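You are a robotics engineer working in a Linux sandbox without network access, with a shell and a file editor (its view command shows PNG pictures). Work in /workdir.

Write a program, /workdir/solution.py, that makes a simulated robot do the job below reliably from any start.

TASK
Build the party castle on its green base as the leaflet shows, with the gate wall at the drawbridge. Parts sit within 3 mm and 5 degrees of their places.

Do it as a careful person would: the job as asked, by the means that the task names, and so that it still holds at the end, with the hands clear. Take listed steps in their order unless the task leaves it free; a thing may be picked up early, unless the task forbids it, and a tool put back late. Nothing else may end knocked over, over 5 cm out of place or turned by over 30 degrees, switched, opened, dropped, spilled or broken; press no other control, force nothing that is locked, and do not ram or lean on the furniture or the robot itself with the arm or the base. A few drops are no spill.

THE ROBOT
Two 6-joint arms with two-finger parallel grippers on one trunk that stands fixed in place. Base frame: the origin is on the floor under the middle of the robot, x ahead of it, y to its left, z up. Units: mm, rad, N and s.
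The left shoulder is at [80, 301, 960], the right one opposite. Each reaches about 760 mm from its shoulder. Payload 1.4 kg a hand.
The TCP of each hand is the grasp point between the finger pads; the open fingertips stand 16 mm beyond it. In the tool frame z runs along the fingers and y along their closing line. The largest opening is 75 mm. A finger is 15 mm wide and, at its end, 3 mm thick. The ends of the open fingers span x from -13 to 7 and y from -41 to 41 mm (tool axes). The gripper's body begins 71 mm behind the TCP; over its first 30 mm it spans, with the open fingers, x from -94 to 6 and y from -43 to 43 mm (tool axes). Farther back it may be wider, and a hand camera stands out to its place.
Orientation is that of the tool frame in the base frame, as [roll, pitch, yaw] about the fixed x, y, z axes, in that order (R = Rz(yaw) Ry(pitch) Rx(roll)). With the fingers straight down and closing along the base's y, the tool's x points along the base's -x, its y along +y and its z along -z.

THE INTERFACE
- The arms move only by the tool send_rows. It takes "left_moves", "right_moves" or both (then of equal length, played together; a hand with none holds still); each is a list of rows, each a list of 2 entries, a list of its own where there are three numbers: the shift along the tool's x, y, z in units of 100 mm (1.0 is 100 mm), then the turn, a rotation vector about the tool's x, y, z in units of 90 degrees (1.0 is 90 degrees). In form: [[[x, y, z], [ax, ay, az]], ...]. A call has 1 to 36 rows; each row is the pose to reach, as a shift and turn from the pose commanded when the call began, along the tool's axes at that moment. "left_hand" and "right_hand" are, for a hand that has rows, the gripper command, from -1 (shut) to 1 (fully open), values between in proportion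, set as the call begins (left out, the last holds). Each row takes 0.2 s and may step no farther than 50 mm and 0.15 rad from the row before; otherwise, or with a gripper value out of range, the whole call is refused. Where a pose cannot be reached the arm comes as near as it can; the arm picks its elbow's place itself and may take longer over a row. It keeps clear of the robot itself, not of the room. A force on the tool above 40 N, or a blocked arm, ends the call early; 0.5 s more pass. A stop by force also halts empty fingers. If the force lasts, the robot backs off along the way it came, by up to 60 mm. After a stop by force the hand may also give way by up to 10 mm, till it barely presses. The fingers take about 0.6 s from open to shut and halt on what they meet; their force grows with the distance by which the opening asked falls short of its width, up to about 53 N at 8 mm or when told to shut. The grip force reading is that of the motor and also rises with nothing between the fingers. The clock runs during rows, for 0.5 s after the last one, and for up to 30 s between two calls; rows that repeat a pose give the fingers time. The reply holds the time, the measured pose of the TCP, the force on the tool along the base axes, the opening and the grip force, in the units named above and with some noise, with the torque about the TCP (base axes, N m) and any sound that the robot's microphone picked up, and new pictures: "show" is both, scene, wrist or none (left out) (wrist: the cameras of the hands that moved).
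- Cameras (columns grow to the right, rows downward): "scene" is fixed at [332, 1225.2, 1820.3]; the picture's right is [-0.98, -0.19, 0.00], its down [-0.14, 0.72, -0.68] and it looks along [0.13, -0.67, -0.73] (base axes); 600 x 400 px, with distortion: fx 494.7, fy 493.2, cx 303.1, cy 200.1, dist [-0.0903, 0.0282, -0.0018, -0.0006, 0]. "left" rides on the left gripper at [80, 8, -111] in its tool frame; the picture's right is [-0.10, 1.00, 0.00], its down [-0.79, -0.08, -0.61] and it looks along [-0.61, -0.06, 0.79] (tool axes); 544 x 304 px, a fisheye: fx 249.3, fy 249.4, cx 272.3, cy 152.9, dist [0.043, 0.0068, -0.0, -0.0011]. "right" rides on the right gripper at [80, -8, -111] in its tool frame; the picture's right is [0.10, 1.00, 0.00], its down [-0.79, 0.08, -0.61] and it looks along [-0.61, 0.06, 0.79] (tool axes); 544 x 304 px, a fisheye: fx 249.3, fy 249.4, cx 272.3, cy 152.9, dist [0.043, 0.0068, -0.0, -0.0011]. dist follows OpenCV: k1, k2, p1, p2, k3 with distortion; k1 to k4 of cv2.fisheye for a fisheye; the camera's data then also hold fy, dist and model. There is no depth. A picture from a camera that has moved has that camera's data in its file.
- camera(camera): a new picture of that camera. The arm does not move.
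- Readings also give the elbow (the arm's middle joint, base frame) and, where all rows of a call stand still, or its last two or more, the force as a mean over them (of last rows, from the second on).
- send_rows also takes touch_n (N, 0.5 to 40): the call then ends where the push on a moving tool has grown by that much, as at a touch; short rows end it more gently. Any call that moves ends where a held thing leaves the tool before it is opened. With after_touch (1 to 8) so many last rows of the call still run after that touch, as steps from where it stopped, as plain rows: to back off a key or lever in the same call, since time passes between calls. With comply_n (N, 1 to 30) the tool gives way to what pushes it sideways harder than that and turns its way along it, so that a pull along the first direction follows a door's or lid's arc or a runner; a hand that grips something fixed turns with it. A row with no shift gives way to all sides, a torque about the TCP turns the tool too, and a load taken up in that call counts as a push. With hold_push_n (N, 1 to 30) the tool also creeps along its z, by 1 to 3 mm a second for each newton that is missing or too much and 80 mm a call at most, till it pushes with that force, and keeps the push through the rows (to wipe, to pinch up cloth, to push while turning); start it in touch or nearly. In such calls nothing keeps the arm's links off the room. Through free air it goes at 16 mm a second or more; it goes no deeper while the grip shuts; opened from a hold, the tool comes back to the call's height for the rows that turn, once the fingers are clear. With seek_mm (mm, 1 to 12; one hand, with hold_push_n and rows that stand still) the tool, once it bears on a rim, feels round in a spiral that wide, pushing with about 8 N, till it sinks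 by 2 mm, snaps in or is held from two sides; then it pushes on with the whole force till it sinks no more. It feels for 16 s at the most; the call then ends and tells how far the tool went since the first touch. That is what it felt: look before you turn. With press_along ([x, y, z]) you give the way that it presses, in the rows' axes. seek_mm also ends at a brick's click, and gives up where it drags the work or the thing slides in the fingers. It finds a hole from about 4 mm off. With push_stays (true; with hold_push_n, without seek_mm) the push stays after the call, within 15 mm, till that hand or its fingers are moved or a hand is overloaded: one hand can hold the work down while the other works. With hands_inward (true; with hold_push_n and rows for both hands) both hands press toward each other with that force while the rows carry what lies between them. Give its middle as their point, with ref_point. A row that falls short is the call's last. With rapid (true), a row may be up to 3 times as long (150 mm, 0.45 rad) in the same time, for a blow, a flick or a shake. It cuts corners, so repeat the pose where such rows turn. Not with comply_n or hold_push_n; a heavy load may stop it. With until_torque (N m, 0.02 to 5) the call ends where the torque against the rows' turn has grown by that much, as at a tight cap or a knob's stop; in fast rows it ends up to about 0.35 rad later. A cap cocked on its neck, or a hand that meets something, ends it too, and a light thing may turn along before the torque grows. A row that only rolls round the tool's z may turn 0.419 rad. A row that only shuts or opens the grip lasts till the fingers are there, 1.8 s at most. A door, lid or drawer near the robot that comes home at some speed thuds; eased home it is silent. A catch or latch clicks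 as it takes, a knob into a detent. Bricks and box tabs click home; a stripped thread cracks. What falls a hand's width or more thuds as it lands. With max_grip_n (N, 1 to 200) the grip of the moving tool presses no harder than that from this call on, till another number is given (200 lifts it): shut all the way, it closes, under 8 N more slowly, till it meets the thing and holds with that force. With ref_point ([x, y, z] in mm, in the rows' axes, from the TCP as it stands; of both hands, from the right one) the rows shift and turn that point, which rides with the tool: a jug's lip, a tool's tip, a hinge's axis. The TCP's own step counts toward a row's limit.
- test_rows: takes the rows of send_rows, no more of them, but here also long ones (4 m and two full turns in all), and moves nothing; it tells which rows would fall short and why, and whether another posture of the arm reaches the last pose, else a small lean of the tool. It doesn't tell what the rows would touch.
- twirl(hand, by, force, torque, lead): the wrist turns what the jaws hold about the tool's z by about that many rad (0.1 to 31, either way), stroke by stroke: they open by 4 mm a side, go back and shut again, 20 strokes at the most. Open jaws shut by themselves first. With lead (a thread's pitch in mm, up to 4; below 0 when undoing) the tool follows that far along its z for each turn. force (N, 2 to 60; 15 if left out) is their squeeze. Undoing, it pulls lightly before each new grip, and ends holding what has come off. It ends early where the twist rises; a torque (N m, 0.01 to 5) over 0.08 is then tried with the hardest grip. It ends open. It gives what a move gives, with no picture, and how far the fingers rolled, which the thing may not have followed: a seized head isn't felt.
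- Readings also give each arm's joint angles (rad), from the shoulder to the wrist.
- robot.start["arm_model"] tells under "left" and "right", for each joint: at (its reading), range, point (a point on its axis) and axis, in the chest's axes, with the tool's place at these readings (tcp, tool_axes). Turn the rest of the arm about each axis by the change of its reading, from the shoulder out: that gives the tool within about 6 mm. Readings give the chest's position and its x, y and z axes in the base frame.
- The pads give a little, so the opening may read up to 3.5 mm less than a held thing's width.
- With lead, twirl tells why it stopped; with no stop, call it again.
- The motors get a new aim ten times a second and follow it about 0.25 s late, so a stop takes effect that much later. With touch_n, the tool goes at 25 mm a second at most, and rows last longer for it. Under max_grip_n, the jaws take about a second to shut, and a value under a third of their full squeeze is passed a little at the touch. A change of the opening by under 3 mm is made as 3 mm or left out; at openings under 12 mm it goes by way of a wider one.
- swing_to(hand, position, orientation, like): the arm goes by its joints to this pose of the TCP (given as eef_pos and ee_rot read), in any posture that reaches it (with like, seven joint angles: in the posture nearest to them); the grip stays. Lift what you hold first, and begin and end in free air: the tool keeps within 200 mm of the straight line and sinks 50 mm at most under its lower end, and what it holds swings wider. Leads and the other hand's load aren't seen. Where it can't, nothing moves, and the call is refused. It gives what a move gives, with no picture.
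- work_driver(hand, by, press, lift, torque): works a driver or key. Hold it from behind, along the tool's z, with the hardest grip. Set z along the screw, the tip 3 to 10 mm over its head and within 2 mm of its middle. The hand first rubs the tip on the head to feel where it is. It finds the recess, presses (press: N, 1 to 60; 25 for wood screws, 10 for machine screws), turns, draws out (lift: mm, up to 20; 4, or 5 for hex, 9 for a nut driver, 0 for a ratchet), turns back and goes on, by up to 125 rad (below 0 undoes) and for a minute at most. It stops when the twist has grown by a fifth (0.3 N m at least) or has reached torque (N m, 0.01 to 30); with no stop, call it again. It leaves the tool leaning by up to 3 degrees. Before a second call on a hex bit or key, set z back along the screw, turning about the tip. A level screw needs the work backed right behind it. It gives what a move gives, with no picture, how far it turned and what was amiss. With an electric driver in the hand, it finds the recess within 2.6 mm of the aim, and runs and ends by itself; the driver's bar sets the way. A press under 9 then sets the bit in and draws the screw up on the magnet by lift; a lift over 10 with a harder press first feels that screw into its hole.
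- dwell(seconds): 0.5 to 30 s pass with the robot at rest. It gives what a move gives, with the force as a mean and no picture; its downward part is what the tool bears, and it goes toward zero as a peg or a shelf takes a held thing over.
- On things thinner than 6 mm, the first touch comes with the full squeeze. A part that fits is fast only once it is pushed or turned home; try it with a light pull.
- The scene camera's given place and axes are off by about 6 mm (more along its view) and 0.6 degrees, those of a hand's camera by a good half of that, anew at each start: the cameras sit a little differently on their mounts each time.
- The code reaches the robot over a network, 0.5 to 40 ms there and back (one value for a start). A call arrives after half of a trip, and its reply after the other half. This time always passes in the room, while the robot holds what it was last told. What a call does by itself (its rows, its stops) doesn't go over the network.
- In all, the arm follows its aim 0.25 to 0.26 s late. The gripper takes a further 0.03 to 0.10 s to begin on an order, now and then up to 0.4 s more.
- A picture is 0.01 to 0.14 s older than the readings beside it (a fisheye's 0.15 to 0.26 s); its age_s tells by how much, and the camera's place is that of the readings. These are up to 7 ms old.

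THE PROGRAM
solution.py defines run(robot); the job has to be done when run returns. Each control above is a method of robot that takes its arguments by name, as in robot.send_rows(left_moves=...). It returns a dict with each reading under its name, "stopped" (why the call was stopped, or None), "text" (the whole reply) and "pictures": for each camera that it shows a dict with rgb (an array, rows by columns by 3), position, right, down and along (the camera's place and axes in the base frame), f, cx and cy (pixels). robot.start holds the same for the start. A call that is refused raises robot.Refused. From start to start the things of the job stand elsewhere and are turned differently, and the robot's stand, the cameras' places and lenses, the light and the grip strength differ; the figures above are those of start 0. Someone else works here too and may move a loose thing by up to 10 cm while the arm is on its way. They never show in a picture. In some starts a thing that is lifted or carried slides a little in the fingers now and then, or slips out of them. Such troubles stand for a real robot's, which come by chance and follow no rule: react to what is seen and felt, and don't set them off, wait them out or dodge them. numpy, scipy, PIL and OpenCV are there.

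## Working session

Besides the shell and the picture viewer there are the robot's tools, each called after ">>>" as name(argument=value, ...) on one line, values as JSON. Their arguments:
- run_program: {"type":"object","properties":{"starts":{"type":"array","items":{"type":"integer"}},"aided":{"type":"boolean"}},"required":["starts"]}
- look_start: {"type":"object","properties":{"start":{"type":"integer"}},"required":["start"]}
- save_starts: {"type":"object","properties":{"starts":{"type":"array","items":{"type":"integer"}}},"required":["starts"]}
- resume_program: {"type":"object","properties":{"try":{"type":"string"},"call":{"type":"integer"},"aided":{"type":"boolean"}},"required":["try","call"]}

Start 0 reads:
clock: 0.0
left_eef_pos: [249.7, 308.9, 985.6]
left_ee_rot: [3.133, 0.004, 3.138]
left_contact_force: [0.6, 0.0, -0.2]
left_torque: [0.02, 0.02, -0.01]
left_grip_width: 74.9
left_finger_force: 0.0
left_joint angles: [-0.031, -0.15, 0.0, 1.941, 1.347, 1.58, -0.035]
left_elbow: [41.0, 299.0, 1220.9]
right_eef_pos: [315.9, -348.0, 944.4]
right_ee_rot: [-3.135, -0.019, 3.131]
right_contact_force: [-0.5, -0.3, 0.5]
right_torque: [-0.01, -0.01, -0.03]
right_grip_width: 74.9
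right_finger_force: 0.1
right_joint angles: [-0.154, 0.147, 0.0, 1.813, 1.201, 1.581, -0.143]
right_elbow: [117.9, -308.8, 1221.0]
chest position: [0.1, -0.4, 959.9]
chest axes: [[1.0, 0.0, 0.0], [0.0, 1.0, 0.0], [0.0, 0.0, 1.0]]
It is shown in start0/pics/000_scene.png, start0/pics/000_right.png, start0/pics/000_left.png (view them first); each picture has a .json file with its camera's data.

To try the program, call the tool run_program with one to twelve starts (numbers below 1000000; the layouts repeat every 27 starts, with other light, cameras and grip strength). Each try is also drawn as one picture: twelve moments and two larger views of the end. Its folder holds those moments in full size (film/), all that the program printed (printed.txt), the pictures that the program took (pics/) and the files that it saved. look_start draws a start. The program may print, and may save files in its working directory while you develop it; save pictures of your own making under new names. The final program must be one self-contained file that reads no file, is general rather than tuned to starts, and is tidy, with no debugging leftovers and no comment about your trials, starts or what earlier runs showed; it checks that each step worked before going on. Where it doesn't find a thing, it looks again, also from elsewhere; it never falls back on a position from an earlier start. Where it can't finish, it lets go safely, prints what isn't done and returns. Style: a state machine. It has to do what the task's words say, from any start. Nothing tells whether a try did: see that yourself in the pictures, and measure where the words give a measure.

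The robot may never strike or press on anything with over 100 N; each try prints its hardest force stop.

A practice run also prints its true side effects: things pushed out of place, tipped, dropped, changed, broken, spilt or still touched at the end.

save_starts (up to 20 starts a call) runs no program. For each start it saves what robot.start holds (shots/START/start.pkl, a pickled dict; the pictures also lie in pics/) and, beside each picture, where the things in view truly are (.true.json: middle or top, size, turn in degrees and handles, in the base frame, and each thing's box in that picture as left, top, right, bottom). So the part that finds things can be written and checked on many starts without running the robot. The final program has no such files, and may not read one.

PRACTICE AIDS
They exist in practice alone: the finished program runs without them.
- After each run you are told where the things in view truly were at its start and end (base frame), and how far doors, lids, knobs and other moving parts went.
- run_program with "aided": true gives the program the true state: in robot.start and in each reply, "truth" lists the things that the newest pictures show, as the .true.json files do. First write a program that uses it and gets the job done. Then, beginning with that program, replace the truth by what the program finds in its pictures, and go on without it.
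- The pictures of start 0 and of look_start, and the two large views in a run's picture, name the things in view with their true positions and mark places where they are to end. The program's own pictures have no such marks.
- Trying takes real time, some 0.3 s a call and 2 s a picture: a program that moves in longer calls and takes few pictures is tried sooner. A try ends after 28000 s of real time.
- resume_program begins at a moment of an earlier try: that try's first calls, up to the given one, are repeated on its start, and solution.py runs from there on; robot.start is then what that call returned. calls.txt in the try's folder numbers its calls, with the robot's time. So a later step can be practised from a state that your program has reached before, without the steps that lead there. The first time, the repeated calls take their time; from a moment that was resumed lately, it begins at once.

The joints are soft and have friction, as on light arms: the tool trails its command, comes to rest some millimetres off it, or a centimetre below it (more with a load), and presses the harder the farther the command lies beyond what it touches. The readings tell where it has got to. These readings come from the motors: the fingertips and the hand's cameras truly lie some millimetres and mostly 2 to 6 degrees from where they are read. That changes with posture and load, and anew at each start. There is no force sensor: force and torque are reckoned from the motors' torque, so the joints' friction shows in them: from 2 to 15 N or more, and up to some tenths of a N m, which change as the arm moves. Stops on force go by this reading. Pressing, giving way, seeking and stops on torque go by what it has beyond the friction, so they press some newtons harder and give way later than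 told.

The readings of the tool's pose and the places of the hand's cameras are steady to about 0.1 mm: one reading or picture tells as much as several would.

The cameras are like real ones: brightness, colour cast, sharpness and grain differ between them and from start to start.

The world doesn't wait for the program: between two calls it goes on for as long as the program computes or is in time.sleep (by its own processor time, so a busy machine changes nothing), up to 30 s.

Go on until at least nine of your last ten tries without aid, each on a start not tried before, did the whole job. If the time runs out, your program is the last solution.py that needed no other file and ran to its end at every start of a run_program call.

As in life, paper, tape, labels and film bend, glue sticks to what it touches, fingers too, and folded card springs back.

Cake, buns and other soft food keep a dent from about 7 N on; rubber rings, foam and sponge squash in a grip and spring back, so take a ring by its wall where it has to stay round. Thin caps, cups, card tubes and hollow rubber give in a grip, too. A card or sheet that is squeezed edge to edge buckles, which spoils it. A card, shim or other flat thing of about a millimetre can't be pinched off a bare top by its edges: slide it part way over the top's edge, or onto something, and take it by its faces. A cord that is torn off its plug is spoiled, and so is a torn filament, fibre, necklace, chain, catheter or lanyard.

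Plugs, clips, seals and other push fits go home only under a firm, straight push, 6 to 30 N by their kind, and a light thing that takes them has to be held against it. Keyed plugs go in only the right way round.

```bash
cd /workdir; ls -laR . | head -50; cat start0/pics/*.json; nproc; free -g; python3 -V; pip list 2>/dev/null
```

```text
.:
total 16
drwxr-xr-x  4 agent agent 4096 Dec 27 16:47 .
drwxr-xr-x 22 root  root  4096 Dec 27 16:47 ..
drwxr-xr-x  2 agent agent 4096 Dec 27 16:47 pics
drwxr-xr-x  3 agent agent 4096 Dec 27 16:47 start0

./pics:
total 8
drwxr-xr-x 2 agent agent 4096 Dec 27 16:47 .
drwxr-xr-x 4 agent agent 4096 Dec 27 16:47 ..

./start0:
total 12
drwxr-xr-x 3 agent agent 4096 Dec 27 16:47 .
drwxr-xr-x 4 agent agent 4096 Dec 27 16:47 ..
drwxr-xr-x 2 agent agent 4096 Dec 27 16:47 pics

./start0/pics:
total 852
drwxr-xr-x 2 agent agent   4096 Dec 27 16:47 .
drwxr-xr-x 3 agent agent   4096 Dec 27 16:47 ..
-rw-r--r-- 1 agent agent    269 Jan  1  1970 000_left.json
-rw-r--r-- 1 agent agent 241153 Jan  1  1970 000_left.png
-rw-r--r-- 1 agent agent    271 Jan  1  1970 000_right.json
-rw-r--r-- 1 agent agent 266265 Jan  1  1970 000_right.png
-rw-r--r-- 1 agent agent    278 Jan  1  1970 000_scene.json
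-rw-r--r-- 1 agent agent 338367 Jan  1  1970 000_scene.png
{"position": [167.8, 317.3, 1094.9], "right": [0.1021, 0.9948, 0.0093], "down": [0.7843, -0.0862, 0.6145], "along": [0.612, -0.0554, -0.7889], "f": 249.3, "cx": 272.3, "cy": 152.9, "fy": 249.4, "dist": [0.043, 0.0068, -0.0, -0.0011], "model": "fisheye", "age_s": 0.218}{"position": [237.0, -354.4, 1057.1], "right": [-0.0866, 0.9962, -0.0054], "down": [0.7994, 0.0727, 0.5964], "along": [0.5946, 0.0473, -0.8026], "f": 249.3, "cx": 272.3, "cy": 152.9, "fy": 249.4, "dist": [0.043, 0.0068, -0.0, -0.0011], "model": "fisheye", "age_s": 0.201}{"position": [332.0, 1225.2, 1820.3], "right": [-0.9813, -0.1924, 0.0], "down": [-0.1408, 0.7181, -0.6815], "along": [0.1311, -0.6688, -0.7318], "f": 494.7, "cx": 303.1, "cy": 200.1, "fy": 493.2, "dist": [-0.0903, 0.0282, -0.0018, -0.0006, 0], "model": "radial", "age_s": 0.053}2
               total        used        free      shared  buff/cache   available
Mem:               3           0           3           0           0           3
Swap:              0           0           0
Python 3.13.15
```

View /workdir/start0/pics/000_scene.png

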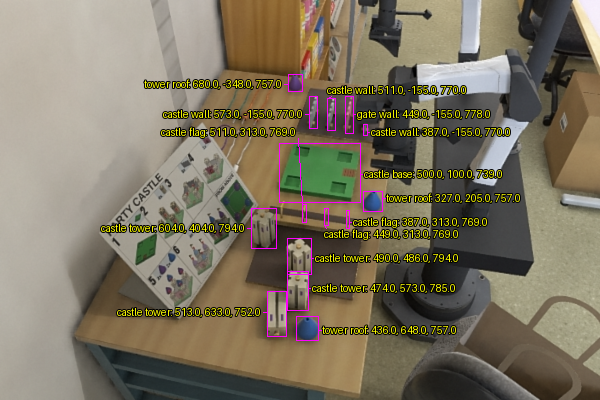

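View /workdir/start0/pics/000_right.png

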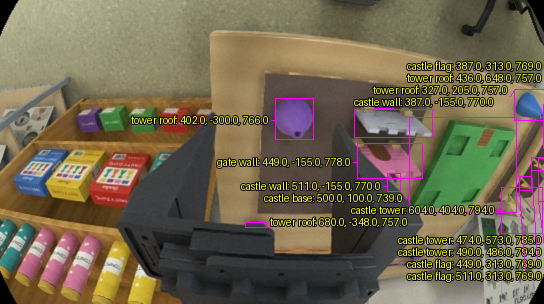

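View /workdir/start0/pics/000_left.png

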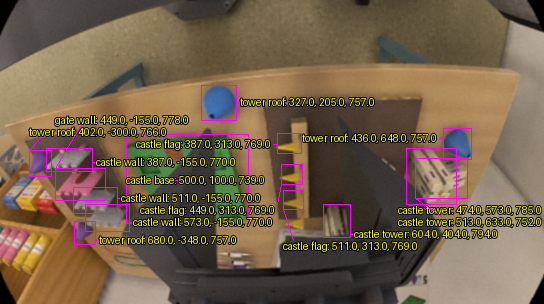

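>>> save_starts(starts=[0,1,2,3,4,5,6,7,8,9,10,11,12,13,14,15,16,17,18,19])

```text
shots/0: start.pkl, pics/000_scene.true.json, pics/000_right.true.json, pics/000_left.true.json
shots/1: start.pkl, pics/000_scene.true.json, pics/000_right.true.json, pics/000_left.true.json
shots/2: start.pkl, pics/000_scene.true.json, pics/000_right.true.json, pics/000_left.true.json
shots/3: start.pkl, pics/000_scene.true.json, pics/000_right.true.json, pics/000_left.true.json
shots/4: start.pkl, pics/000_scene.true.json, pics/000_right.true.json, pics/000_left.true.json
shots/5: start.pkl, pics/000_scene.true.json, pics/000_right.true.json, pics/000_left.true.json
shots/6: start.pkl, pics/000_scene.true.json, pics/000_right.true.json, pics/000_left.true.json
shots/7: start.pkl, pics/000_scene.true.json, pics/000_right.true.json, pics/000_left.true.json
shots/8: start.pkl, pics/000_scene.true.json, pics/000_right.true.json, pics/000_left.true.json
shots/9: start.pkl, pics/000_scene.true.json, pics/000_right.true.json, pics/000_left.true.json
shots/10: start.pkl, pics/000_scene.true.json, pics/000_right.true.json, pics/000_left.true.json
shots/11: start.pkl, pics/000_scene.true.json, pics/000_right.true.json, pics/000_left.true.json
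shots/12: start.pkl, pics/000_scene.true.json, pics/000_right.true.json, pics/000_left.true.json
shots/13: start.pkl, pics/000_scene.true.json, pics/000_right.true.json, pics/000_left.true.json
shots/14: start.pkl, pics/000_scene.true.json, pics/000_right.true.json, pics/000_left.true.json
shots/15: start.pkl, pics/000_scene.true.json, pics/000_right.true.json, pics/000_left.true.json
shots/16: start.pkl, pics/000_scene.true.json, pics/000_right.true.json, pics/000_left.true.json
shots/17: start.pkl, pics/000_scene.true.json, pics/000_right.true.json, pics/000_left.true.json
shots/18: start.pkl, pics/000_scene.true.json, pics/000_right.true.json, pics/000_left.true.json
shots/19: start.pkl, pics/000_scene.true.json, pics/000_right.true.json, pics/000_left.true.json
```

```bash
cd /workdir; python3 -c "
import numpy, scipy, PIL, cv2; print(numpy.__version__, scipy.__version__, PIL.__version__, cv2.__version__)"; python3 -c "help('modules')" 2>/dev/null | tail -90; which gcc g++ cc
```

```text
2.3.5 1.16.1 12.3.0 4.12.0

Please wait a moment while I gather a list of all available modules...

OpenGL              _stat               fcntl               readline
PIL                 _statistics         filecmp             reprlib
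__future__          _string             fileinput           resource
__hello__           _strptime           fnmatch             rlcompleter
__phello__          _struct             fractions           robot_link
_abc                _suggestions        fsspec              runpy
_aix_support        _symtable           ftplib              sched
_android_support    _sysconfig          functools           scipy
_apple_support      _sysconfigdata__linux_x86_64-linux-gnu gc                  secrets
_ast                _testbuffer         genericpath         select
_asyncio            _testcapi           getopt              selectors
_bisect             _testclinic         getpass             shelve
_blake2             _testclinic_limited gettext             shlex
_bz2                _testexternalinspection glfw                shutil
_codecs             _testimportmultiple glob                signal
_codecs_cn          _testinternalcapi   graphlib            site
_codecs_hk          _testlimitedcapi    grp                 smtplib
_codecs_iso2022     _testmultiphase     gzip                socket
_codecs_jp          _testsinglephase    hashlib             socketserver
_codecs_kr          _thread             heapq               sqlite3
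_codecs_tw          _threading_local    hmac                sre_compile
_collections        _tokenize           html                sre_constants
_collections_abc    _tracemalloc        http                sre_parse
_colorize           _typing             idlelib             ssl
_compat_pickle      _uuid               imaplib             stat
_compression        _warnings           importlib           statistics
_contextvars        _weakref            importlib_resources string
_csv                _weakrefset         inspect             stringprep
_ctypes             _xxtestfuzz         io                  struct
_ctypes_test        _zoneinfo           ipaddress           subprocess
_curses             abc                 itertools           symtable
_curses_panel       absl                json                sys
_datetime           antigravity         keyword             sysconfig
_dbm                argparse            linecache           syslog
_decimal            array               locale              tabnanny
_elementtree        ast                 logging             tarfile
_functools          asyncio             lzma                tempfile
_gdbm               atexit              mailbox             termios
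_hashlib            base64              marshal             test
_heapq              bdb                 math                textwrap
_imp                binascii            mimetypes           this
_interpchannels     bisect              mmap                threading
_interpqueues       builtins            modulefinder        time
_interpreters       bz2                 mujoco              timeit
_io                 cProfile            multiprocessing     tkinter
_ios_support        calendar            netrc               token
_json               cmath               ntpath              tokenize
_locale             cmd                 nturl2path          tomllib
_lsprof             code                numbers             trace
_lzma               codecs              numpy               traceback
_markupbase         codeop              opcode              tracemalloc
_md5                collections         operator            tty
_multibytecodec     colorsys            optparse            turtle
_multiprocessing    compileall          os                  turtledemo
_opcode             concurrent          pathlib             types
_opcode_metadata    configparser        pdb                 typing
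_operator           contextlib          pickle              typing_extensions
_osx_support        contextvars         pickletools         unicodedata
_pickle             copy                pkgutil             unittest
_posixshmem         copyreg             platform            urllib
_posixsubprocess    csv                 plistlib            uuid
_py_abc             ctypes              poplib              venv
_pydatetime         curses              posix               warnings
_pydecimal          cv2                 posixpath           wave
_pyio               dataclasses         pprint              weakref
_pylong             datetime            profile             webbrowser
_pyrepl             dbm                 pstats              wsgiref
_queue              decimal             pty                 xml
_random             difflib             pwd                 xmlrpc
_sha1               dis                 py_compile          xxlimited
_sha2               doctest             pyclbr              xxlimited_35
_sha3               email               pydoc               xxsubtype
_signal             encodings           pydoc_data          zipapp
_sitebuiltins       ensurepip           pyexpat             zipfile
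_socket             enum                queue               zipimport
_sqlite3            errno               quopri              zipp
_sre                etils               random              zlib
_ssl                faulthandler        re                  zoneinfo

Enter any module name to get more help.  Or, type "modules spam" to search
for modules whose name or summary contain the string "spam".
which: no gcc in (/usr/local/sbin:/usr/local/bin:/usr/sbin:/usr/bin:/sbin:/bin)
which: no g++ in (/usr/local/sbin:/usr/local/bin:/usr/sbin:/usr/bin:/sbin:/bin)
which: no cc in (/usr/local/sbin:/usr/local/bin:/usr/sbin:/usr/bin:/sbin:/bin)
```

>>> save_starts(starts=[20,21,22,23,24,25,26])

```text
shots/20: start.pkl, pics/000_scene.true.json, pics/000_right.true.json, pics/000_left.true.json
shots/21: start.pkl, pics/000_scene.true.json, pics/000_right.true.json, pics/000_left.true.json
shots/22: start.pkl, pics/000_scene.true.json, pics/000_right.true.json, pics/000_left.true.json
shots/23: start.pkl, pics/000_scene.true.json, pics/000_right.true.json, pics/000_left.true.json
shots/24: start.pkl, pics/000_scene.true.json, pics/000_right.true.json, pics/000_left.true.json
shots/25: start.pkl, pics/000_scene.true.json, pics/000_right.true.json, pics/000_left.true.json
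shots/26: start.pkl, pics/000_scene.true.json, pics/000_right.true.json, pics/000_left.true.json
```

```bash
cd /workdir; ls -R shots/0; cat shots/0/pics/000_scene.true.json; echo; python3 -c "
import pickle
d=pickle.load(open('shots/0/start.pkl','rb'))
for k,v in d.items():
    if k=='pictures':
        for c,p in v.items(): print(c,{kk:(vv if kk!='rgb' else vv.shape) for kk,vv in p.items()})
    else: print(k,':',v)
"
```

```text
shots/0:
pics
start.pkl

shots/0/pics:
000_left.json
000_left.png
000_left.true.json
000_right.json
000_right.png
000_right.true.json
000_scene.json
000_scene.png
000_scene.true.json
{"time_s": 0.0, "things": [{"name": "castle base", "centre": [500.0, 100.0, 739.0], "size": [210.0, 220.0, 18.0], "yaw": -90.0, "tilt": 0, "foot_top_z": [730.0, 748.0], "box": [279, 143, 360, 202]}, {"name": "castle tower", "centre": [474.0, 573.0, 785.0], "size": [44.0, 44.0, 110.0], "yaw": 91.0, "tilt": 0, "foot_top_z": [730.0, 840.0], "box": [287, 271, 308, 310]}, {"name": "castle wall", "centre": [511.0, -155.0, 770.0], "size": [106.0, 6.0, 62.0], "yaw": -90.0, "tilt": 0, "foot_top_z": [739.0, 801.0], "box": [327, 98, 335, 130]}, {"name": "tower roof", "centre": [436.0, 648.0, 757.0], "size": [54.0, 54.0, 54.0], "yaw": 170.0, "tilt": 0, "foot_top_z": [730.0, 784.0], "box": [296, 316, 318, 340]}, {"name": "castle flag", "centre": [387.0, 313.0, 769.0], "size": [37.0, 5.0, 62.0], "yaw": -90.0, "tilt": 3, "foot_top_z": [737.0, 801.0], "box": [346, 210, 349, 228]}, {"name": "castle tower", "centre": [490.0, 486.0, 794.0], "size": [44.0, 44.0, 110.0], "yaw": 140.0, "tilt": 0, "foot_top_z": [739.0, 849.0], "box": [287, 238, 311, 274]}, {"name": "castle wall", "centre": [387.0, -155.0, 770.0], "size": [106.0, 6.0, 62.0], "yaw": -90.0, "tilt": 0, "foot_top_z": [739.0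, 801.0], "box": [363, 124, 367, 135]}, {"name": "tower roof", "centre": [402.0, -300.0, 766.0], "size": [54.0, 54.0, 54.0], "yaw": -147.0, "tilt": 0, "foot_top_z": [739.0, 793.0]}, {"name": "castle flag", "centre": [449.0, 313.0, 769.0], "size": [37.0, 5.0, 62.0], "yaw": -90.0, "tilt": 3, "foot_top_z": [737.0, 801.0], "box": [324, 208, 328, 225]}, {"name": "castle tower", "centre": [513.0, 633.0, 752.0], "size": [44.0, 44.0, 110.0], "yaw": 13.0, "tilt": 90, "foot_top_z": [730.0, 774.0], "box": [267, 291, 286, 336]}, {"name": "castle wall", "centre": [573.0, -155.0, 770.0], "size": [106.0, 6.0, 62.0], "yaw": -90.0, "tilt": 0, "foot_top_z": [739.0, 801.0], "box": [309, 96, 317, 128]}, {"name": "tower roof", "centre": [680.0, -348.0, 757.0], "size": [54.0, 54.0, 54.0], "yaw": -140.0, "tilt": 0, "foot_top_z": [730.0, 784.0], "box": [288, 74, 302, 91]}, {"name": "castle flag", "centre": [511.0, 313.0, 769.0], "size": [37.0, 5.0, 62.0], "yaw": -90.0, "tilt": 3, "foot_top_z": [737.0, 801.0], "box": [302, 204, 306, 222]}, {"name": "castle tower", "centre": [604.0, 404.0, 794.0], "size": [44.0, 44.0, 110.0], "yaw": -18.0, "tilt": 0, "foot_top_z": [739.0, 849.0], "box": [251, 208, 276, 248]}, {"name": "gate wall", "centre": [449.0, -155.0, 778.0], "size": [106.0, 6.0, 78.0], "yaw": -90.0, "tilt": 0, "foot_top_z": [739.0, 817.0], "box": [345, 96, 353, 133]}, {"name": "tower roof", "centre": [327.0, 205.0, 757.0], "size": [54.0, 54.0, 54.0], "yaw": -148.0, "tilt": 0, "foot_top_z": [730.0, 784.0], "box": [363, 191, 382, 211]}]}
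stopped : None
text : clock: 0.0
left_eef_pos: [249.7, 308.9, 985.6]
left_ee_rot: [3.133, 0.004, 3.138]
left_contact_force: [0.6, 0.0, -0.2]
left_torque: [0.02, 0.02, -0.01]
left_grip_width: 74.9
left_finger_force: 0.0
left_joint angles: [-0.031, -0.15, 0.0, 1.941, 1.347, 1.58, -0.035]
left_elbow: [41.0, 299.0, 1220.9]
right_eef_pos: [315.9, -348.0, 944.4]
right_ee_rot: [-3.135, -0.019, 3.131]
right_contact_force: [-0.5, -0.3, 0.5]
right_torque: [-0.01, -0.01, -0.03]
right_grip_width: 74.9
right_finger_force: 0.1
right_joint angles: [-0.154, 0.147, 0.0, 1.813, 1.201, 1.581, -0.143]
right_elbow: [117.9, -308.8, 1221.0]
chest position: [0.1, -0.4, 959.9]
chest axes: [[1.0, 0.0, 0.0], [0.0, 1.0, 0.0], [0.0, 0.0, 1.0]]
clock : 0.0
left_eef_pos : [249.7, 308.9, 985.6]
left_ee_rot : [3.133, 0.004, 3.138]
left_contact_force : [0.6, 0.0, -0.2]
left_torque : [0.02, 0.02, -0.01]
left_grip_width : 74.9
left_finger_force : 0.0
left_joint angles : [-0.031, -0.15, 0.0, 1.941, 1.347, 1.58, -0.035]
left_elbow : [41.0, 299.0, 1220.9]
right_eef_pos : [315.9, -348.0, 944.4]
right_ee_rot : [-3.135, -0.019, 3.131]
right_contact_force : [-0.5, -0.3, 0.5]
right_torque : [-0.01, -0.01, -0.03]
right_grip_width : 74.9
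right_finger_force : 0.1
right_joint angles : [-0.154, 0.147, 0.0, 1.813, 1.201, 1.581, -0.143]
right_elbow : [117.9, -308.8, 1221.0]
chest position : [0.1, -0.4, 959.9]
chest axes : [[1.0, 0.0, 0.0], [0.0, 1.0, 0.0], [0.0, 0.0, 1.0]]
scene {'position': array([ 332. , 1225.2, 1820.3]), 'right': array([-0.9813, -0.1924,  0.    ]), 'down': array([-0.1408,  0.7181, -0.6815]), 'along': array([ 0.1311, -0.6688, -0.7318]), 'f': 494.7, 'cx': 303.1, 'cy': 200.1, 'fy': 493.2, 'dist': array([-0.0903,  0.0282, -0.0018, -0.0006,  0.    ]), 'model': 'radial', 'age_s': 0.053, 'rgb': (400, 600, 3)}
right {'position': array([ 237. , -354.4, 1057.1]), 'right': array([-0.0866,  0.9962, -0.0054]), 'down': array([0.7994, 0.0727, 0.5964]), 'along': array([ 0.5946,  0.0473, -0.8026]), 'f': 249.3, 'cx': 272.3, 'cy': 152.9, 'fy': 249.4, 'dist': array([ 0.043 ,  0.0068, -0.    , -0.0011]), 'model': 'fisheye', 'age_s': 0.201, 'rgb': (304, 544, 3)}
left {'position': array([ 167.8,  317.3, 1094.9]), 'right': array([0.1021, 0.9948, 0.0093]), 'down': array([ 0.7843, -0.0862,  0.6145]), 'along': array([ 0.612 , -0.0554, -0.7889]), 'f': 249.3, 'cx': 272.3, 'cy': 152.9, 'fy': 249.4, 'dist': array([ 0.043 ,  0.0068, -0.    , -0.0011]), 'model': 'fisheye', 'age_s': 0.218, 'rgb': (304, 544, 3)}
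arm_model : {'left': {'at': [-0.03124, -0.14992, 0.0, 1.94116, 1.34652, 1.5797, -0.0356], 'range': [[-2.58309, 3.01942], [-1.53589, 2.05949], [0.0, 0.0], [0.03491, 3.05433], [-1.53589, 1.53589], [0.03491, 3.10669], [-2.05949, 2.05949]], 'point': [[60.0, 300.0, -40.9], [80.0, 300.6, 0.0], [80.0, 300.6, 0.0], [40.6, 299.4, 261.0], [292.7, 307.2, 266.0], [332.4, 308.5, 192.1], [293.1, 307.6, 156.7]], 'axis': [[0.0, 0.0, -1.0], [-0.0312, 0.9995, 0.0], [0.0, 0.0, 0.0], [-0.0312, 0.9995, 0.0], [-0.0312, 0.9995, 0.0], [0.9995, 0.0312, 0.0037], [-0.0034, -0.0091, 1.0]], 'slides': [False, False, False, False, False, False, False], 'tcp': [249.5, 309.0, 25.5], 'tool_axes': [[-1.0, 0.0044, -0.0034], [0.0043, 1.0, 0.0091], [0.0034, 0.0091, -1.0]]}, 'right': {'at': [-0.15411, 0.14748, 0.0, 1.81252, 1.19991, 1.5804, -0.14329], 'range': [[-2.58309, 3.01942], [-1.53589, 2.05949], [0.0, 0.0], [0.03491, 3.05433], [-1.53589, 1.53589], [0.03491, 3.10669], [-2.05949, 2.05949]], 'point': [[60.0, -300.0, -40.9], [79.8, -303.0, 0.0], [79.8, -303.0, 0.0], [118.1, -309.0, 261.1], [364.6, -347.3, 223.7], [402.3, -353.2, 149.0], [362.5, -347.3, 114.4]], 'axis': [[0.0, 0.0, 1.0], [0.1535, 0.9881, 0.0], [0.0, 0.0, 0.0], [0.1535, 0.9881, 0.0], [0.1535, 0.9881, 0.0], [-0.988, 0.1535, 0.0184], [-0.0197, -0.0067, -0.9998]], 'slides': [False, False, False, False, False, False, False], 'tcp': [316.0, -347.7, -15.7], 'tool_axes': [[-0.9998, 0.0107, 0.0196], [0.0106, 0.9999, -0.0069], [-0.0197, -0.0067, -0.9998]]}}
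```

```bash
cd /workdir; mkdir -p viz; cat > mont.py <<'E'
import pickle, numpy as np, cv2
for k in range(3):
    ims=[]
    for s in range(k*9,k*9+9):
        d=pickle.load(open(f'shots/{s}/start.pkl','rb'))
        im=d['pictures']['scene']['rgb'][:,:,::-1].copy()
        cv2.putText(im,str(s),(5,25),0,0.9,(0,0,255),2)
        ims.append(im)
    print([i.shape for i in ims])
    M=np.vstack([np.hstack(ims[i*3:i*3+3]) for i in range(3)])
    cv2.imwrite(f'viz/m{k}.png',M)
E
python3 mont.py
cat > tr.py <<'E'
import json,sys,pickle
for s in range(27):
    T={}
    for c in ['scene','left','right']:
        for t in json.load(open(f'shots/{s}/pics/000_{c}.true.json'))['things']:
            T[(t['name'],tuple(t['centre']))]=t
    d=pickle.load(open(f'shots/{s}/start.pkl','rb'))
    print('==',s,'chest',d['chest position'],'scene',d['pictures']['scene']['position'], 'L',d['left_eef_pos'],'R',d['right_eef_pos'])
    by={}
    for k in sorted(T): by.setdefault(k[0],[]).append(T[k])
    for n,l in by.items():
        print('  ',n,l[0]['size'],' | '.join('%d,%d,%d y%d t%d'%(*t['centre'],t['yaw'],t['tilt']) for t in l))
E
python3 tr.py
```

```text
[(400, 600, 3), (400, 600, 3), (400, 600, 3), (400, 600, 3), (400, 600, 3), (400, 600, 3), (400, 600, 3), (400, 600, 3), (400, 600, 3)]
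[(400, 600, 3), (400, 600, 3), (400, 600, 3), (400, 600, 3), (400, 600, 3), (400, 600, 3), (400, 600, 3), (400, 600, 3), (400, 600, 3)]
[(400, 600, 3), (400, 600, 3), (400, 600, 3), (400, 600, 3), (400, 600, 3), (400, 600, 3), (400, 600, 3), (400, 600, 3), (400, 600, 3)]
== 0 chest [0.1, -0.4, 959.9] scene [ 332.  1225.2 1820.3] L [249.7, 308.9, 985.6] R [315.9, -348.0, 944.4]
   castle base [210.0, 220.0, 18.0] 500,100,739 y-90 t0
   castle flag [37.0, 5.0, 62.0] 387,313,769 y-90 t3 | 449,313,769 y-90 t3 | 511,313,769 y-90 t3
   castle tower [44.0, 44.0, 110.0] 474,573,785 y91 t0 | 490,486,794 y140 t0 | 513,633,752 y13 t90 | 604,404,794 y-18 t0
   castle wall [106.0, 6.0, 62.0] 387,-155,770 y-90 t0 | 511,-155,770 y-90 t0 | 573,-155,770 y-90 t0
   gate wall [106.0, 6.0, 78.0] 449,-155,778 y-90 t0
   tower roof [54.0, 54.0, 54.0] 327,205,757 y-148 t0 | 402,-300,766 y-147 t0 | 436,648,757 y170 t0 | 680,-348,757 y-140 t0
== 1 chest [-0.1, -0.0, 960.2] scene [ 276.4 1203.6 1752.1] L [162.1, 535.6, 1003.6] R [314.7, -352.0, 946.1]
   castle base [210.0, 220.0, 18.0] 514,89,739 y-110 t0
   castle flag [37.0, 5.0, 62.0] 437,313,769 y-90 t3 | 499,313,769 y-90 t3 | 561,313,769 y-90 t3
   castle tower [44.0, 44.0, 110.0] 444,639,785 y105 t0 | 535,415,794 y-94 t0 | 608,603,785 y53 t0 | 707,479,785 y78 t0
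   castle wall [106.0, 6.0, 62.0] 443,-155,770 y-89 t0 | 567,-152,770 y-89 t0 | 629,-151,770 y-89 t0
   gate wall [106.0, 6.0, 78.0] 505,-154,778 y-89 t0
   tower roof [54.0, 54.0, 54.0] 369,-176,757 y-2 t0 | 370,339,762 y121 t13 | 400,-289,766 y-7 t0 | 460,527,766 y61 t0
== 2 chest [-0.2, -0.0, 960.0] scene [ 175.6  965.6 1383.8] L [252.2, 306.8, 1001.7] R [315.7, -347.4, 944.8]
   castle base [210.0, 220.0, 18.0] 379,66,739 y-167 t0
   castle flag [37.0, 5.0, 62.0] 287,263,769 y-90 t3 | 349,263,769 y-90 t3 | 411,263,769 y-90 t3
   castle tower [44.0, 44.0, 110.0] 326,553,785 y-63 t0 | 398,470,794 y98 t0 | 447,370,794 y-128 t0 | 568,514,785 y75 t0
   castle wall [106.0, 6.0, 62.0] 288,-208,770 y-87 t0 | 412,-201,770 y-87 t0 | 474,-198,770 y-87 t0
   gate wall [106.0, 6.0, 78.0] 350,-205,778 y-87 t0
   tower roof [54.0, 54.0, 54.0] 224,-200,763 y97 t14 | 226,262,763 y-55 t16 | 260,456,766 y92 t0 | 329,-354,766 y102 t0
== 3 chest [0.0, -0.1, 960.1] scene [-162.4 1196.  1548.9] L [285.4, 377.8, 1012.9] R [316.1, -347.1, 973.0]
   castle base [210.0, 220.0, 18.0] 426,105,739 y-8 t0
   castle flag [37.0, 5.0, 62.0] 337,313,769 y-90 t3 | 399,313,769 y-90 t3 | 461,313,769 y-90 t3
   castle tower [44.0, 44.0, 110.0] 369,650,785 y77 t0 | 458,508,794 y86 t0 | 483,413,794 y-44 t0 | 569,500,794 y-76 t0
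   castle wall [106.0, 6.0, 62.0] 336,-168,770 y-93 t0 | 459,-173,770 y-93 t0 | 521,-176,770 y-93 t0
   gate wall [106.0, 6.0, 78.0] 398,-171,778 y-93 t0
   tower roof [54.0, 54.0, 54.0] 274,338,763 y165 t14 | 335,500,766 y-90 t0 | 337,-278,766 y167 t0 | 434,-336,766 y-11 t0
== 4 chest [-0.1, -0.1, 960.0] scene [ 356.7  827.6 1652.6] L [314.0, 351.2, 947.8] R [312.3, -361.8, 944.1]
   castle base [210.0, 220.0, 18.0] 500,50,739 y-90 t0
   castle flag [37.0, 5.0, 62.0] 387,263,769 y-90 t3 | 449,263,769 y-90 t3 | 511,263,769 y-90 t3
   castle tower [44.0, 44.0, 110.0] 485,365,794 y-94 t0 | 547,536,785 y173 t0 | 575,619,785 y-45 t0 | 584,356,794 y78 t0
   castle wall [106.0, 6.0, 62.0] 379,-208,770 y-93 t0 | 503,-216,770 y-93 t0 | 565,-219,770 y-93 t0
   gate wall [106.0, 6.0, 78.0] 441,-212,778 y-93 t0
   tower roof [54.0, 54.0, 54.0] 329,357,764 y171 t17 | 371,-309,766 y-118 t0 | 406,455,766 y14 t0 | 667,-401,757 y125 t0
== 5 chest [-0.0, 0.1, 960.1] scene [ -25.6  815.8 1417.9] L [337.6, 344.4, 947.7] R [309.3, -372.1, 943.5]
   castle base [210.0, 220.0, 18.0] 500,50,739 y-90 t0
   castle flag [37.0, 5.0, 62.0] 387,263,769 y-90 t3 | 449,263,769 y-90 t3 | 511,263,769 y-90 t3
   castle tower [44.0, 44.0, 110.0] 443,357,794 y7 t0 | 533,598,785 y107 t0 | 597,359,794 y127 t0 | 662,504,785 y-7 t0
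   castle wall [106.0, 6.0, 62.0] 380,-212,770 y-78 t0 | 501,-186,770 y-78 t0 | 562,-172,770 y-78 t0
   gate wall [106.0, 6.0, 78.0] 441,-199,778 y-78 t0
   tower roof [54.0, 54.0, 54.0] 336,-333,762 y-35 t12 | 343,198,757 y-172 t0 | 377,525,761 y-91 t10 | 486,-365,766 y-103 t0
== 6 chest [-0.1, -0.0, 959.9] scene [ 222.4  737.1 1723.3] L [307.1, 337.4, 949.5] R [314.7, -354.1, 979.4]
   castle base [210.0, 220.0, 18.0] 475,27,739 y-166 t0
   castle flag [37.0, 5.0, 62.0] 397,233,769 y-85 t3 | 459,239,769 y-85 t3 | 520,245,769 y-85 t3
   castle tower [44.0, 44.0, 110.0] 320,586,785 y143 t0 | 383,535,752 y32 t90 | 461,315,794 y139 t0 | 680,438,752 y-52 t90
   castle wall [106.0, 6.0, 62.0] 393,-205,770 y-90 t0 | 517,-204,770 y-90 t0 | 579,-204,770 y-90 t0
   gate wall [106.0, 6.0, 78.0] 455,-205,778 y-90 t0
   tower roof [54.0, 54.0, 54.0] 326,326,763 y30 t16 | 528,-342,766 y-129 t0 | 572,582,757 y-58 t0 | 701,-340,757 y7 t0
== 7 chest [-0.0, 0.1, 959.8] scene [-318.3  837.5 2298.3] L [287.9, 329.7, 948.8] R [314.8, -352.9, 946.9]
   castle base [210.0, 220.0, 18.0] 489,43,739 y-130 t0
   castle flag [37.0, 5.0, 62.0] 387,263,769 y-90 t3 | 449,263,769 y-90 t3 | 511,263,769 y-90 t3
   castle tower [44.0, 44.0, 110.0] 456,602,785 y8 t0 | 485,365,794 y-94 t0 | 569,388,794 y-88 t0 | 678,523,785 y-163 t0
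   castle wall [106.0, 6.0, 62.0] 399,-209,770 y-95 t0 | 522,-220,770 y-95 t0 | 584,-225,770 y-95 t0
   gate wall [106.0, 6.0, 78.0] 461,-214,778 y-95 t0
   tower roof [54.0, 54.0, 54.0] 325,339,763 y-145 t15 | 420,-346,766 y-95 t0 | 530,-389,766 y-68 t0 | 590,589,757 y-94 t0
== 8 chest [0.1, 0.1, 960.0] scene [ 115.5  802.3 1560. ] L [284.8, 276.5, 1010.8] R [312.8, -356.9, 946.0]
   castle base [210.0, 220.0, 18.0] 394,15,739 y-82 t0
   castle flag [37.0, 5.0, 62.0] 287,213,769 y-90 t3 | 349,213,769 y-90 t3 | 411,213,769 y-90 t3
   castle tower [44.0, 44.0, 110.0] 310,495,785 y56 t0 | 360,302,794 y-99 t0 | 544,483,785 y94 t0 | 577,301,752 y53 t90
   castle wall [106.0, 6.0, 62.0] 287,-229,770 y-96 t0 | 410,-242,770 y-96 t0 | 472,-248,770 y-96 t0
   gate wall [106.0, 6.0, 78.0] 348,-236,778 y-96 t0
   tower roof [54.0, 54.0, 54.0] 219,-251,762 y-89 t13 | 285,315,766 y-90 t0 | 429,404,766 y95 t0 | 456,-435,766 y120 t0
== 9 chest [0.1, -0.1, 960.0] scene [-399.3 -642.6 1572.6] L [309.9, 341.6, 982.3] R [310.6, -368.3, 944.7]
   castle base [210.0, 220.0, 18.0] 501,48,739 y71 t0
   castle flag [37.0, 5.0, 62.0] 387,263,769 y-90 t3 | 449,263,769 y-90 t3 | 511,263,769 y-90 t3
   castle tower [44.0, 44.0, 110.0] 448,581,785 y-156 t0 | 488,463,794 y-90 t0 | 541,358,794 y-14 t0 | 655,601,785 y37 t0
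   castle wall [106.0, 6.0, 62.0] 377,-195,770 y-89 t0 | 501,-193,770 y-89 t0 | 563,-193,770 y-89 t0
   gate wall [106.0, 6.0, 78.0] 439,-194,778 y-89 t0
   tower roof [54.0, 54.0, 54.0] 381,-319,766 y29 t0 | 387,429,766 y-164 t0 | 664,397,757 y-89 t0 | 691,-371,757 y15 t0
== 10 chest [-0.1, 0.2, 959.9] scene [  51.1  893.6 1464.8] L [332.9, 329.6, 950.0] R [313.4, -354.7, 944.3]
   castle base [210.0, 220.0, 18.0] 490,54,739 y38 t0
   castle flag [37.0, 5.0, 62.0] 387,263,769 y-90 t3 | 449,263,769 y-90 t3 | 511,263,769 y-90 t3
   castle tower [44.0, 44.0, 110.0] 530,369,794 y-17 t0 | 575,450,794 y-92 t0 | 626,622,785 y129 t0 | 683,343,785 y-125 t0
   castle wall [106.0, 6.0, 62.0] 387,-205,770 y-90 t0 | 511,-205,770 y-90 t0 | 573,-205,770 y-90 t0
   gate wall [106.0, 6.0, 78.0] 449,-205,778 y-90 t0
   tower roof [54.0, 54.0, 54.0] 323,-262,763 y-11 t14 | 374,578,757 y-11 t0 | 385,424,766 y104 t0 | 485,-439,757 y103 t0
== 11 chest [0.0, -0.2, 960.2] scene [  53.5  752.3 1527.4] L [273.0, 288.0, 1013.2] R [310.9, -366.4, 944.4]
   castle base [210.0, 220.0, 18.0] 451,47,739 y78 t0
   castle flag [37.0, 5.0, 62.0] 387,263,769 y-90 t3 | 449,263,769 y-90 t3 | 511,263,769 y-90 t3
   castle tower [44.0, 44.0, 110.0] 378,547,785 y-123 t0 | 481,400,794 y89 t0 | 527,569,785 y-13 t0 | 678,501,785 y-35 t0
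   castle wall [106.0, 6.0, 62.0] 378,-197,770 y-85 t0 | 502,-186,770 y-85 t0 | 564,-180,770 y-85 t0
   gate wall [106.0, 6.0, 78.0] 440,-191,778 y-85 t0
   tower roof [54.0, 54.0, 54.0] 323,387,763 y-131 t14 | 342,-303,766 y-172 t0 | 346,-421,757 y-168 t0 | 679,384,757 y59 t0
== 12 chest [0.2, 0.0, 959.9] scene [-291.5 -541.  1461.1] L [304.1, 462.7, 985.5] R [316.1, -347.6, 941.8]
   castle base [210.0, 220.0, 18.0] 365,21,739 y73 t0
   castle flag [37.0, 5.0, 62.0] 287,213,769 y-90 t3 | 349,213,769 y-90 t3 | 411,213,769 y-90 t3
   castle tower [44.0, 44.0, 110.0] 401,442,794 y-77 t0 | 422,315,794 y-15 t0 | 518,520,752 y155 t90 | 578,388,785 y113 t0
   castle wall [106.0, 6.0, 62.0] 279,-242,770 y-90 t0 | 403,-243,770 y-90 t0 | 465,-243,770 y-90 t0
   gate wall [106.0, 6.0, 78.0] 341,-243,778 y-90 t0
   tower roof [54.0, 54.0, 54.0] 217,366,762 y-107 t12 | 245,-346,766 y-111 t0 | 398,589,757 y30 t0 | 448,-481,757 y36 t0
== 13 chest [0.0, 0.1, 960.0] scene [-351.1 -820.1 1577.5] L [304.0, 326.5, 948.0] R [392.9, -412.9, 940.1]
   castle base [210.0, 220.0, 18.0] 372,20,739 y-169 t0
   castle flag [37.0, 5.0, 62.0] 288,208,769 y-89 t3 | 350,209,769 y-89 t3 | 412,210,769 y-89 t3
   castle tower [44.0, 44.0, 110.0] 368,574,785 y-5 t0 | 454,300,794 y-156 t0 | 493,575,785 y-7 t0 | 516,427,794 y-148 t0
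   castle wall [106.0, 6.0, 62.0] 284,-256,770 y-88 t0 | 408,-252,770 y-88 t0 | 470,-249,770 y-88 t0
   gate wall [106.0, 6.0, 78.0] 346,-254,778 y-88 t0
   tower roof [54.0, 54.0, 54.0] 221,-247,763 y-24 t16 | 251,316,766 y113 t0 | 430,-419,766 y-175 t0 | 576,344,757 y178 t0
== 14 chest [0.0, -0.2, 960.2] scene [ -57.6  871.3 1929.6] L [313.8, 321.0, 977.5] R [312.4, -363.3, 967.2]
   castle base [210.0, 220.0, 18.0] 497,42,739 y-146 t0
   castle flag [37.0, 5.0, 62.0] 387,263,769 y-90 t3 | 449,263,769 y-90 t3 | 511,263,769 y-90 t3
   castle tower [44.0, 44.0, 110.0] 448,440,794 y78 t0 | 462,568,785 y-72 t0 | 586,521,785 y100 t0 | 697,339,752 y-84 t90
   castle wall [106.0, 6.0, 62.0] 387,-205,770 y-90 t0 | 511,-205,770 y-90 t0 | 573,-205,770 y-90 t0
   gate wall [106.0, 6.0, 78.0] 449,-205,778 y-90 t0
   tower roof [54.0, 54.0, 54.0] 354,489,766 y-127 t0 | 359,-410,763 y109 t16 | 371,342,766 y8 t0 | 373,-317,766 y98 t0
== 15 chest [0.0, 0.1, 960.0] scene [-430.   830.6 2320.9] L [277.3, 283.3, 972.2] R [310.8, -364.5, 945.8]
   castle base [210.0, 220.0, 18.0] 400,0,739 y-90 t0
   castle flag [37.0, 5.0, 62.0] 288,196,769 y-87 t3 | 350,200,769 y-87 t3 | 412,203,769 y-87 t3
   castle tower [44.0, 44.0, 110.0] 380,304,794 y-91 t0 | 409,409,794 y-130 t0 | 488,297,794 y-28 t0 | 488,520,752 y101 t90
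   castle wall [106.0, 6.0, 62.0] 295,-241,770 y-93 t0 | 419,-247,770 y-93 t0 | 481,-250,770 y-93 t0
   gate wall [106.0, 6.0, 78.0] 357,-244,778 y-93 t0
   tower roof [54.0, 54.0, 54.0] 249,-352,766 y11 t0 | 254,317,766 y-87 t0 | 266,403,766 y88 t0 | 289,-464,757 y1 t0
== 16 chest [0.1, 0.0, 959.9] scene [ -28.3 -514.  1601.3] L [307.4, 377.6, 990.6] R [310.9, -365.5, 945.4]
   castle base [210.0, 220.0, 18.0] 361,-2,739 y74 t0
   castle flag [37.0, 5.0, 62.0] 287,213,769 y-90 t3 | 349,213,769 y-90 t3 | 411,213,769 y-90 t3
   castle tower [44.0, 44.0, 110.0] 381,535,785 y135 t0 | 386,402,794 y-95 t0 | 434,323,794 y70 t0 | 505,526,785 y-180 t0
   castle wall [106.0, 6.0, 62.0] 296,-262,770 y-92 t0 | 420,-267,770 y-92 t0 | 482,-270,770 y-92 t0
   gate wall [106.0, 6.0, 78.0] 358,-264,778 y-92 t0
   tower roof [54.0, 54.0, 54.0] 245,383,766 y-78 t0 | 323,-398,766 y-92 t0 | 454,-440,766 y-97 t0 | 573,378,757 y-111 t0
== 17 chest [0.2, -0.1, 959.8] scene [-104.8  791.8 1483.9] L [266.4, 390.1, 948.5] R [315.9, -347.1, 945.1]
   castle base [210.0, 220.0, 18.0] 502,129,739 y-92 t0
   castle flag [37.0, 5.0, 62.0] 432,346,769 y-91 t3 | 494,345,769 y-91 t3 | 556,344,769 y-91 t3
   castle tower [44.0, 44.0, 110.0] 585,666,752 y-9 t90 | 600,454,794 y-50 t0 | 658,631,785 y75 t0 | 726,571,785 y-1 t0
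   castle wall [106.0, 6.0, 62.0] 439,-153,770 y-73 t0 | 558,-118,770 y-73 t0 | 617,-100,770 y-73 t0
   gate wall [106.0, 6.0, 78.0] 498,-135,778 y-73 t0
   tower roof [54.0, 54.0, 54.0] 389,452,766 y94 t0 | 416,-238,766 y-165 t0 | 421,568,766 y63 t0 | 607,-283,766 y8 t0
== 18 chest [-0.1, 0.1, 960.1] scene [ 110.4 -470.4 1694.9] L [359.0, 324.7, 949.8] R [267.9, 23.9, 949.6]
   castle base [210.0, 220.0, 18.0] 481,93,739 y-2 t0
   castle flag [37.0, 5.0, 62.0] 426,271,769 y-92 t3 | 488,270,769 y-92 t3 | 550,268,769 y-92 t3
   castle tower [44.0, 44.0, 110.0] 527,371,794 y-96 t0 | 651,583,752 y169 t90 | 724,443,785 y-72 t0 | 742,303,785 y-3 t0
   castle wall [106.0, 6.0, 62.0] 445,-189,770 y-88 t0 | 569,-184,770 y-88 t0 | 631,-181,770 y-88 t0
   gate wall [106.0, 6.0, 78.0] 507,-186,778 y-88 t0
   tower roof [54.0, 54.0, 54.0] 374,-102,762 y91 t12 | 475,448,766 y132 t0 | 520,-432,757 y-31 t0 | 639,356,766 y-109 t0
== 19 chest [-0.1, 0.0, 959.8] scene [ 367.9  775.  1698. ] L [293.6, 315.7, 950.1] R [310.4, -367.1, 947.2]
   castle base [210.0, 220.0, 18.0] 452,17,739 y82 t0
   castle flag [37.0, 5.0, 62.0] 387,263,769 y-90 t3 | 449,263,769 y-90 t3 | 511,263,769 y-90 t3
   castle tower [44.0, 44.0, 110.0] 397,562,785 y140 t0 | 462,357,794 y-149 t0 | 484,552,785 y-136 t0 | 612,372,794 y78 t0
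   castle wall [106.0, 6.0, 62.0] 377,-218,770 y-87 t0 | 501,-212,770 y-87 t0 | 563,-209,770 y-87 t0
   gate wall [106.0, 6.0, 78.0] 439,-215,778 y-87 t0
   tower roof [54.0, 54.0, 54.0] 325,202,757 y102 t0 | 336,-328,766 y29 t0 | 524,-414,763 y131 t16 | 646,542,757 y89 t0
== 20 chest [-0.0, -0.0, 960.1] scene [-202.5 1167.3 2299.3] L [257.2, 386.1, 976.2] R [316.0, -347.5, 942.4]
   castle base [210.0, 220.0, 18.0] 400,50,739 y-90 t0
   castle flag [37.0, 5.0, 62.0] 287,263,769 y-90 t3 | 349,263,769 y-90 t3 | 411,263,769 y-90 t3
   castle tower [44.0, 44.0, 110.0] 194,559,752 y-136 t90 | 356,357,794 y-108 t0 | 505,432,794 y-118 t0 | 579,561,752 y141 t90
   castle wall [106.0, 6.0, 62.0] 287,-205,770 y-90 t0 | 411,-205,770 y-90 t0 | 473,-205,770 y-90 t0
   gate wall [106.0, 6.0, 78.0] 349,-205,778 y-90 t0
   tower roof [54.0, 54.0, 54.0] 219,225,762 y-22 t13 | 262,-318,766 y6 t0 | 422,539,757 y171 t0 | 429,-417,762 y-152 t12
== 21 chest [-0.0, 0.0, 960.0] scene [-455.7 1016.2 2232.1] L [259.6, 300.2, 997.1] R [316.4, -347.4, 945.8]
   castle base [210.0, 220.0, 18.0] 450,100,739 y-90 t0
   castle flag [37.0, 5.0, 62.0] 337,313,769 y-90 t3 | 399,313,769 y-90 t3 | 461,313,769 y-90 t3
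   castle tower [44.0, 44.0, 110.0] 353,443,794 y10 t0 | 404,633,752 y0 t90 | 565,451,794 y64 t0 | 592,609,785 y-57 t0
   castle wall [106.0, 6.0, 62.0] 337,-155,770 y-90 t0 | 461,-155,770 y-90 t0 | 523,-155,770 y-90 t0
   gate wall [106.0, 6.0, 78.0] 399,-155,778 y-90 t0
   tower roof [54.0, 54.0, 54.0] 289,218,757 y106 t0 | 297,604,757 y-94 t0 | 342,-266,766 y118 t0 | 595,-356,761 y0 t11
== 22 chest [-0.1, 0.0, 959.9] scene [-397.4 -711.4 1625.7] L [306.5, 452.5, 1002.9] R [314.7, -351.8, 943.5]
   castle base [210.0, 220.0, 18.0] 500,100,739 y-90 t0
   castle flag [37.0, 5.0, 62.0] 387,313,769 y-90 t3 | 449,313,769 y-90 t3 | 511,313,769 y-90 t3
   castle tower [44.0, 44.0, 110.0] 485,415,794 y-94 t0 | 533,607,785 y137 t0 | 662,428,785 y139 t0 | 667,524,785 y79 t0
   castle wall [106.0, 6.0, 62.0] 383,-148,770 y-87 t0 | 507,-141,770 y-87 t0 | 569,-137,770 y-87 t0
   gate wall [106.0, 6.0, 78.0] 445,-144,778 y-87 t0
   tower roof [54.0, 54.0, 54.0] 337,222,757 y69 t0 | 360,-281,766 y177 t0 | 439,630,757 y-82 t0 | 612,-374,757 y166 t0
== 23 chest [0.1, -0.0, 960.0] scene [-576.3 -761.5 2075.1] L [287.0, 359.7, 948.9] R [312.8, -361.7, 946.0]
   castle base [210.0, 220.0, 18.0] 427,34,739 y-67 t0
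   castle flag [37.0, 5.0, 62.0] 337,263,769 y-90 t3 | 399,263,769 y-90 t3 | 461,263,769 y-90 t3
   castle tower [44.0, 44.0, 110.0] 370,590,785 y-4 t0 | 414,454,794 y-34 t0 | 471,342,794 y-30 t0 | 566,384,794 y52 t0
   castle wall [106.0, 6.0, 62.0] 337,-205,770 y-90 t0 | 461,-205,770 y-90 t0 | 523,-205,770 y-90 t0
   gate wall [106.0, 6.0, 78.0] 399,-205,778 y-90 t0
   tower roof [54.0, 54.0, 54.0] 347,-325,766 y-52 t0 | 348,335,766 y-118 t0 | 482,598,757 y142 t0 | 632,-382,757 y60 t0
== 24 chest [0.0, -0.3, 959.9] scene [-300.1 -708.7 1758.9] L [296.2, 371.6, 948.4] R [315.3, -347.3, 944.9]
   castle base [210.0, 220.0, 18.0] 419,110,739 y-10 t0
   castle flag [37.0, 5.0, 62.0] 337,313,769 y-90 t3 | 399,313,769 y-90 t3 | 461,313,769 y-90 t3
   castle tower [44.0, 44.0, 110.0] 430,387,794 y-139 t0 | 442,526,794 y47 t0 | 527,538,794 y43 t0 | 657,355,785 y173 t0
   castle wall [106.0, 6.0, 62.0] 337,-155,770 y-90 t0 | 461,-155,770 y-90 t0 | 523,-155,770 y-90 t0
   gate wall [106.0, 6.0, 78.0] 399,-155,778 y-90 t0
   tower roof [54.0, 54.0, 54.0] 272,441,763 y-144 t14 | 370,-290,766 y-90 t0 | 394,615,757 y-38 t0 | 451,-378,757 y-34 t0
== 25 chest [0.2, 0.0, 960.1] scene [ 146.7  846.2 2065.7] L [261.9, 298.1, 1013.8] R [311.0, -365.0, 945.5]
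   castle base [210.0, 220.0, 18.0] 505,53,739 y-104 t0
   castle flag [37.0, 5.0, 62.0] 437,263,769 y-90 t3 | 499,263,769 y-90 t3 | 561,263,769 y-90 t3
   castle tower [44.0, 44.0, 110.0] 483,582,785 y-138 t0 | 535,365,794 y-94 t0 | 659,361,794 y-6 t0 | 716,561,752 y149 t90
   castle wall [106.0, 6.0, 62.0] 424,-189,770 y-90 t0 | 548,-190,770 y-90 t0 | 610,-191,770 y-90 t0
   gate wall [106.0, 6.0, 78.0] 486,-190,778 y-90 t0
   tower roof [54.0, 54.0, 54.0] 367,460,762 y-102 t12 | 433,-320,766 y-70 t0 | 449,444,766 y-2 t0 | 596,-410,757 y-106 t0
== 26 chest [0.0, -0.0, 960.1] scene [-106.8 -542.5 2000.3] L [155.9, 535.0, 975.6] R [268.8, 21.5, 949.2]
   castle base [210.0, 220.0, 18.0] 400,100,739 y-90 t0
   castle flag [37.0, 5.0, 62.0] 287,313,769 y-90 t3 | 349,313,769 y-90 t3 | 411,313,769 y-90 t3
   castle tower [44.0, 44.0, 110.0] 351,648,785 y94 t0 | 393,475,794 y87 t0 | 507,609,785 y83 t0 | 570,414,779 y-168 t55
   castle wall [106.0, 6.0, 62.0] 287,-155,770 y-90 t0 | 411,-155,770 y-90 t0 | 473,-155,770 y-90 t0
   gate wall [106.0, 6.0, 78.0] 349,-155,778 y-90 t0
   tower roof [54.0, 54.0, 54.0] 219,409,762 y-173 t12 | 229,-143,764 y174 t18 | 259,-360,763 y-68 t16 | 285,500,766 y-90 t0
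```

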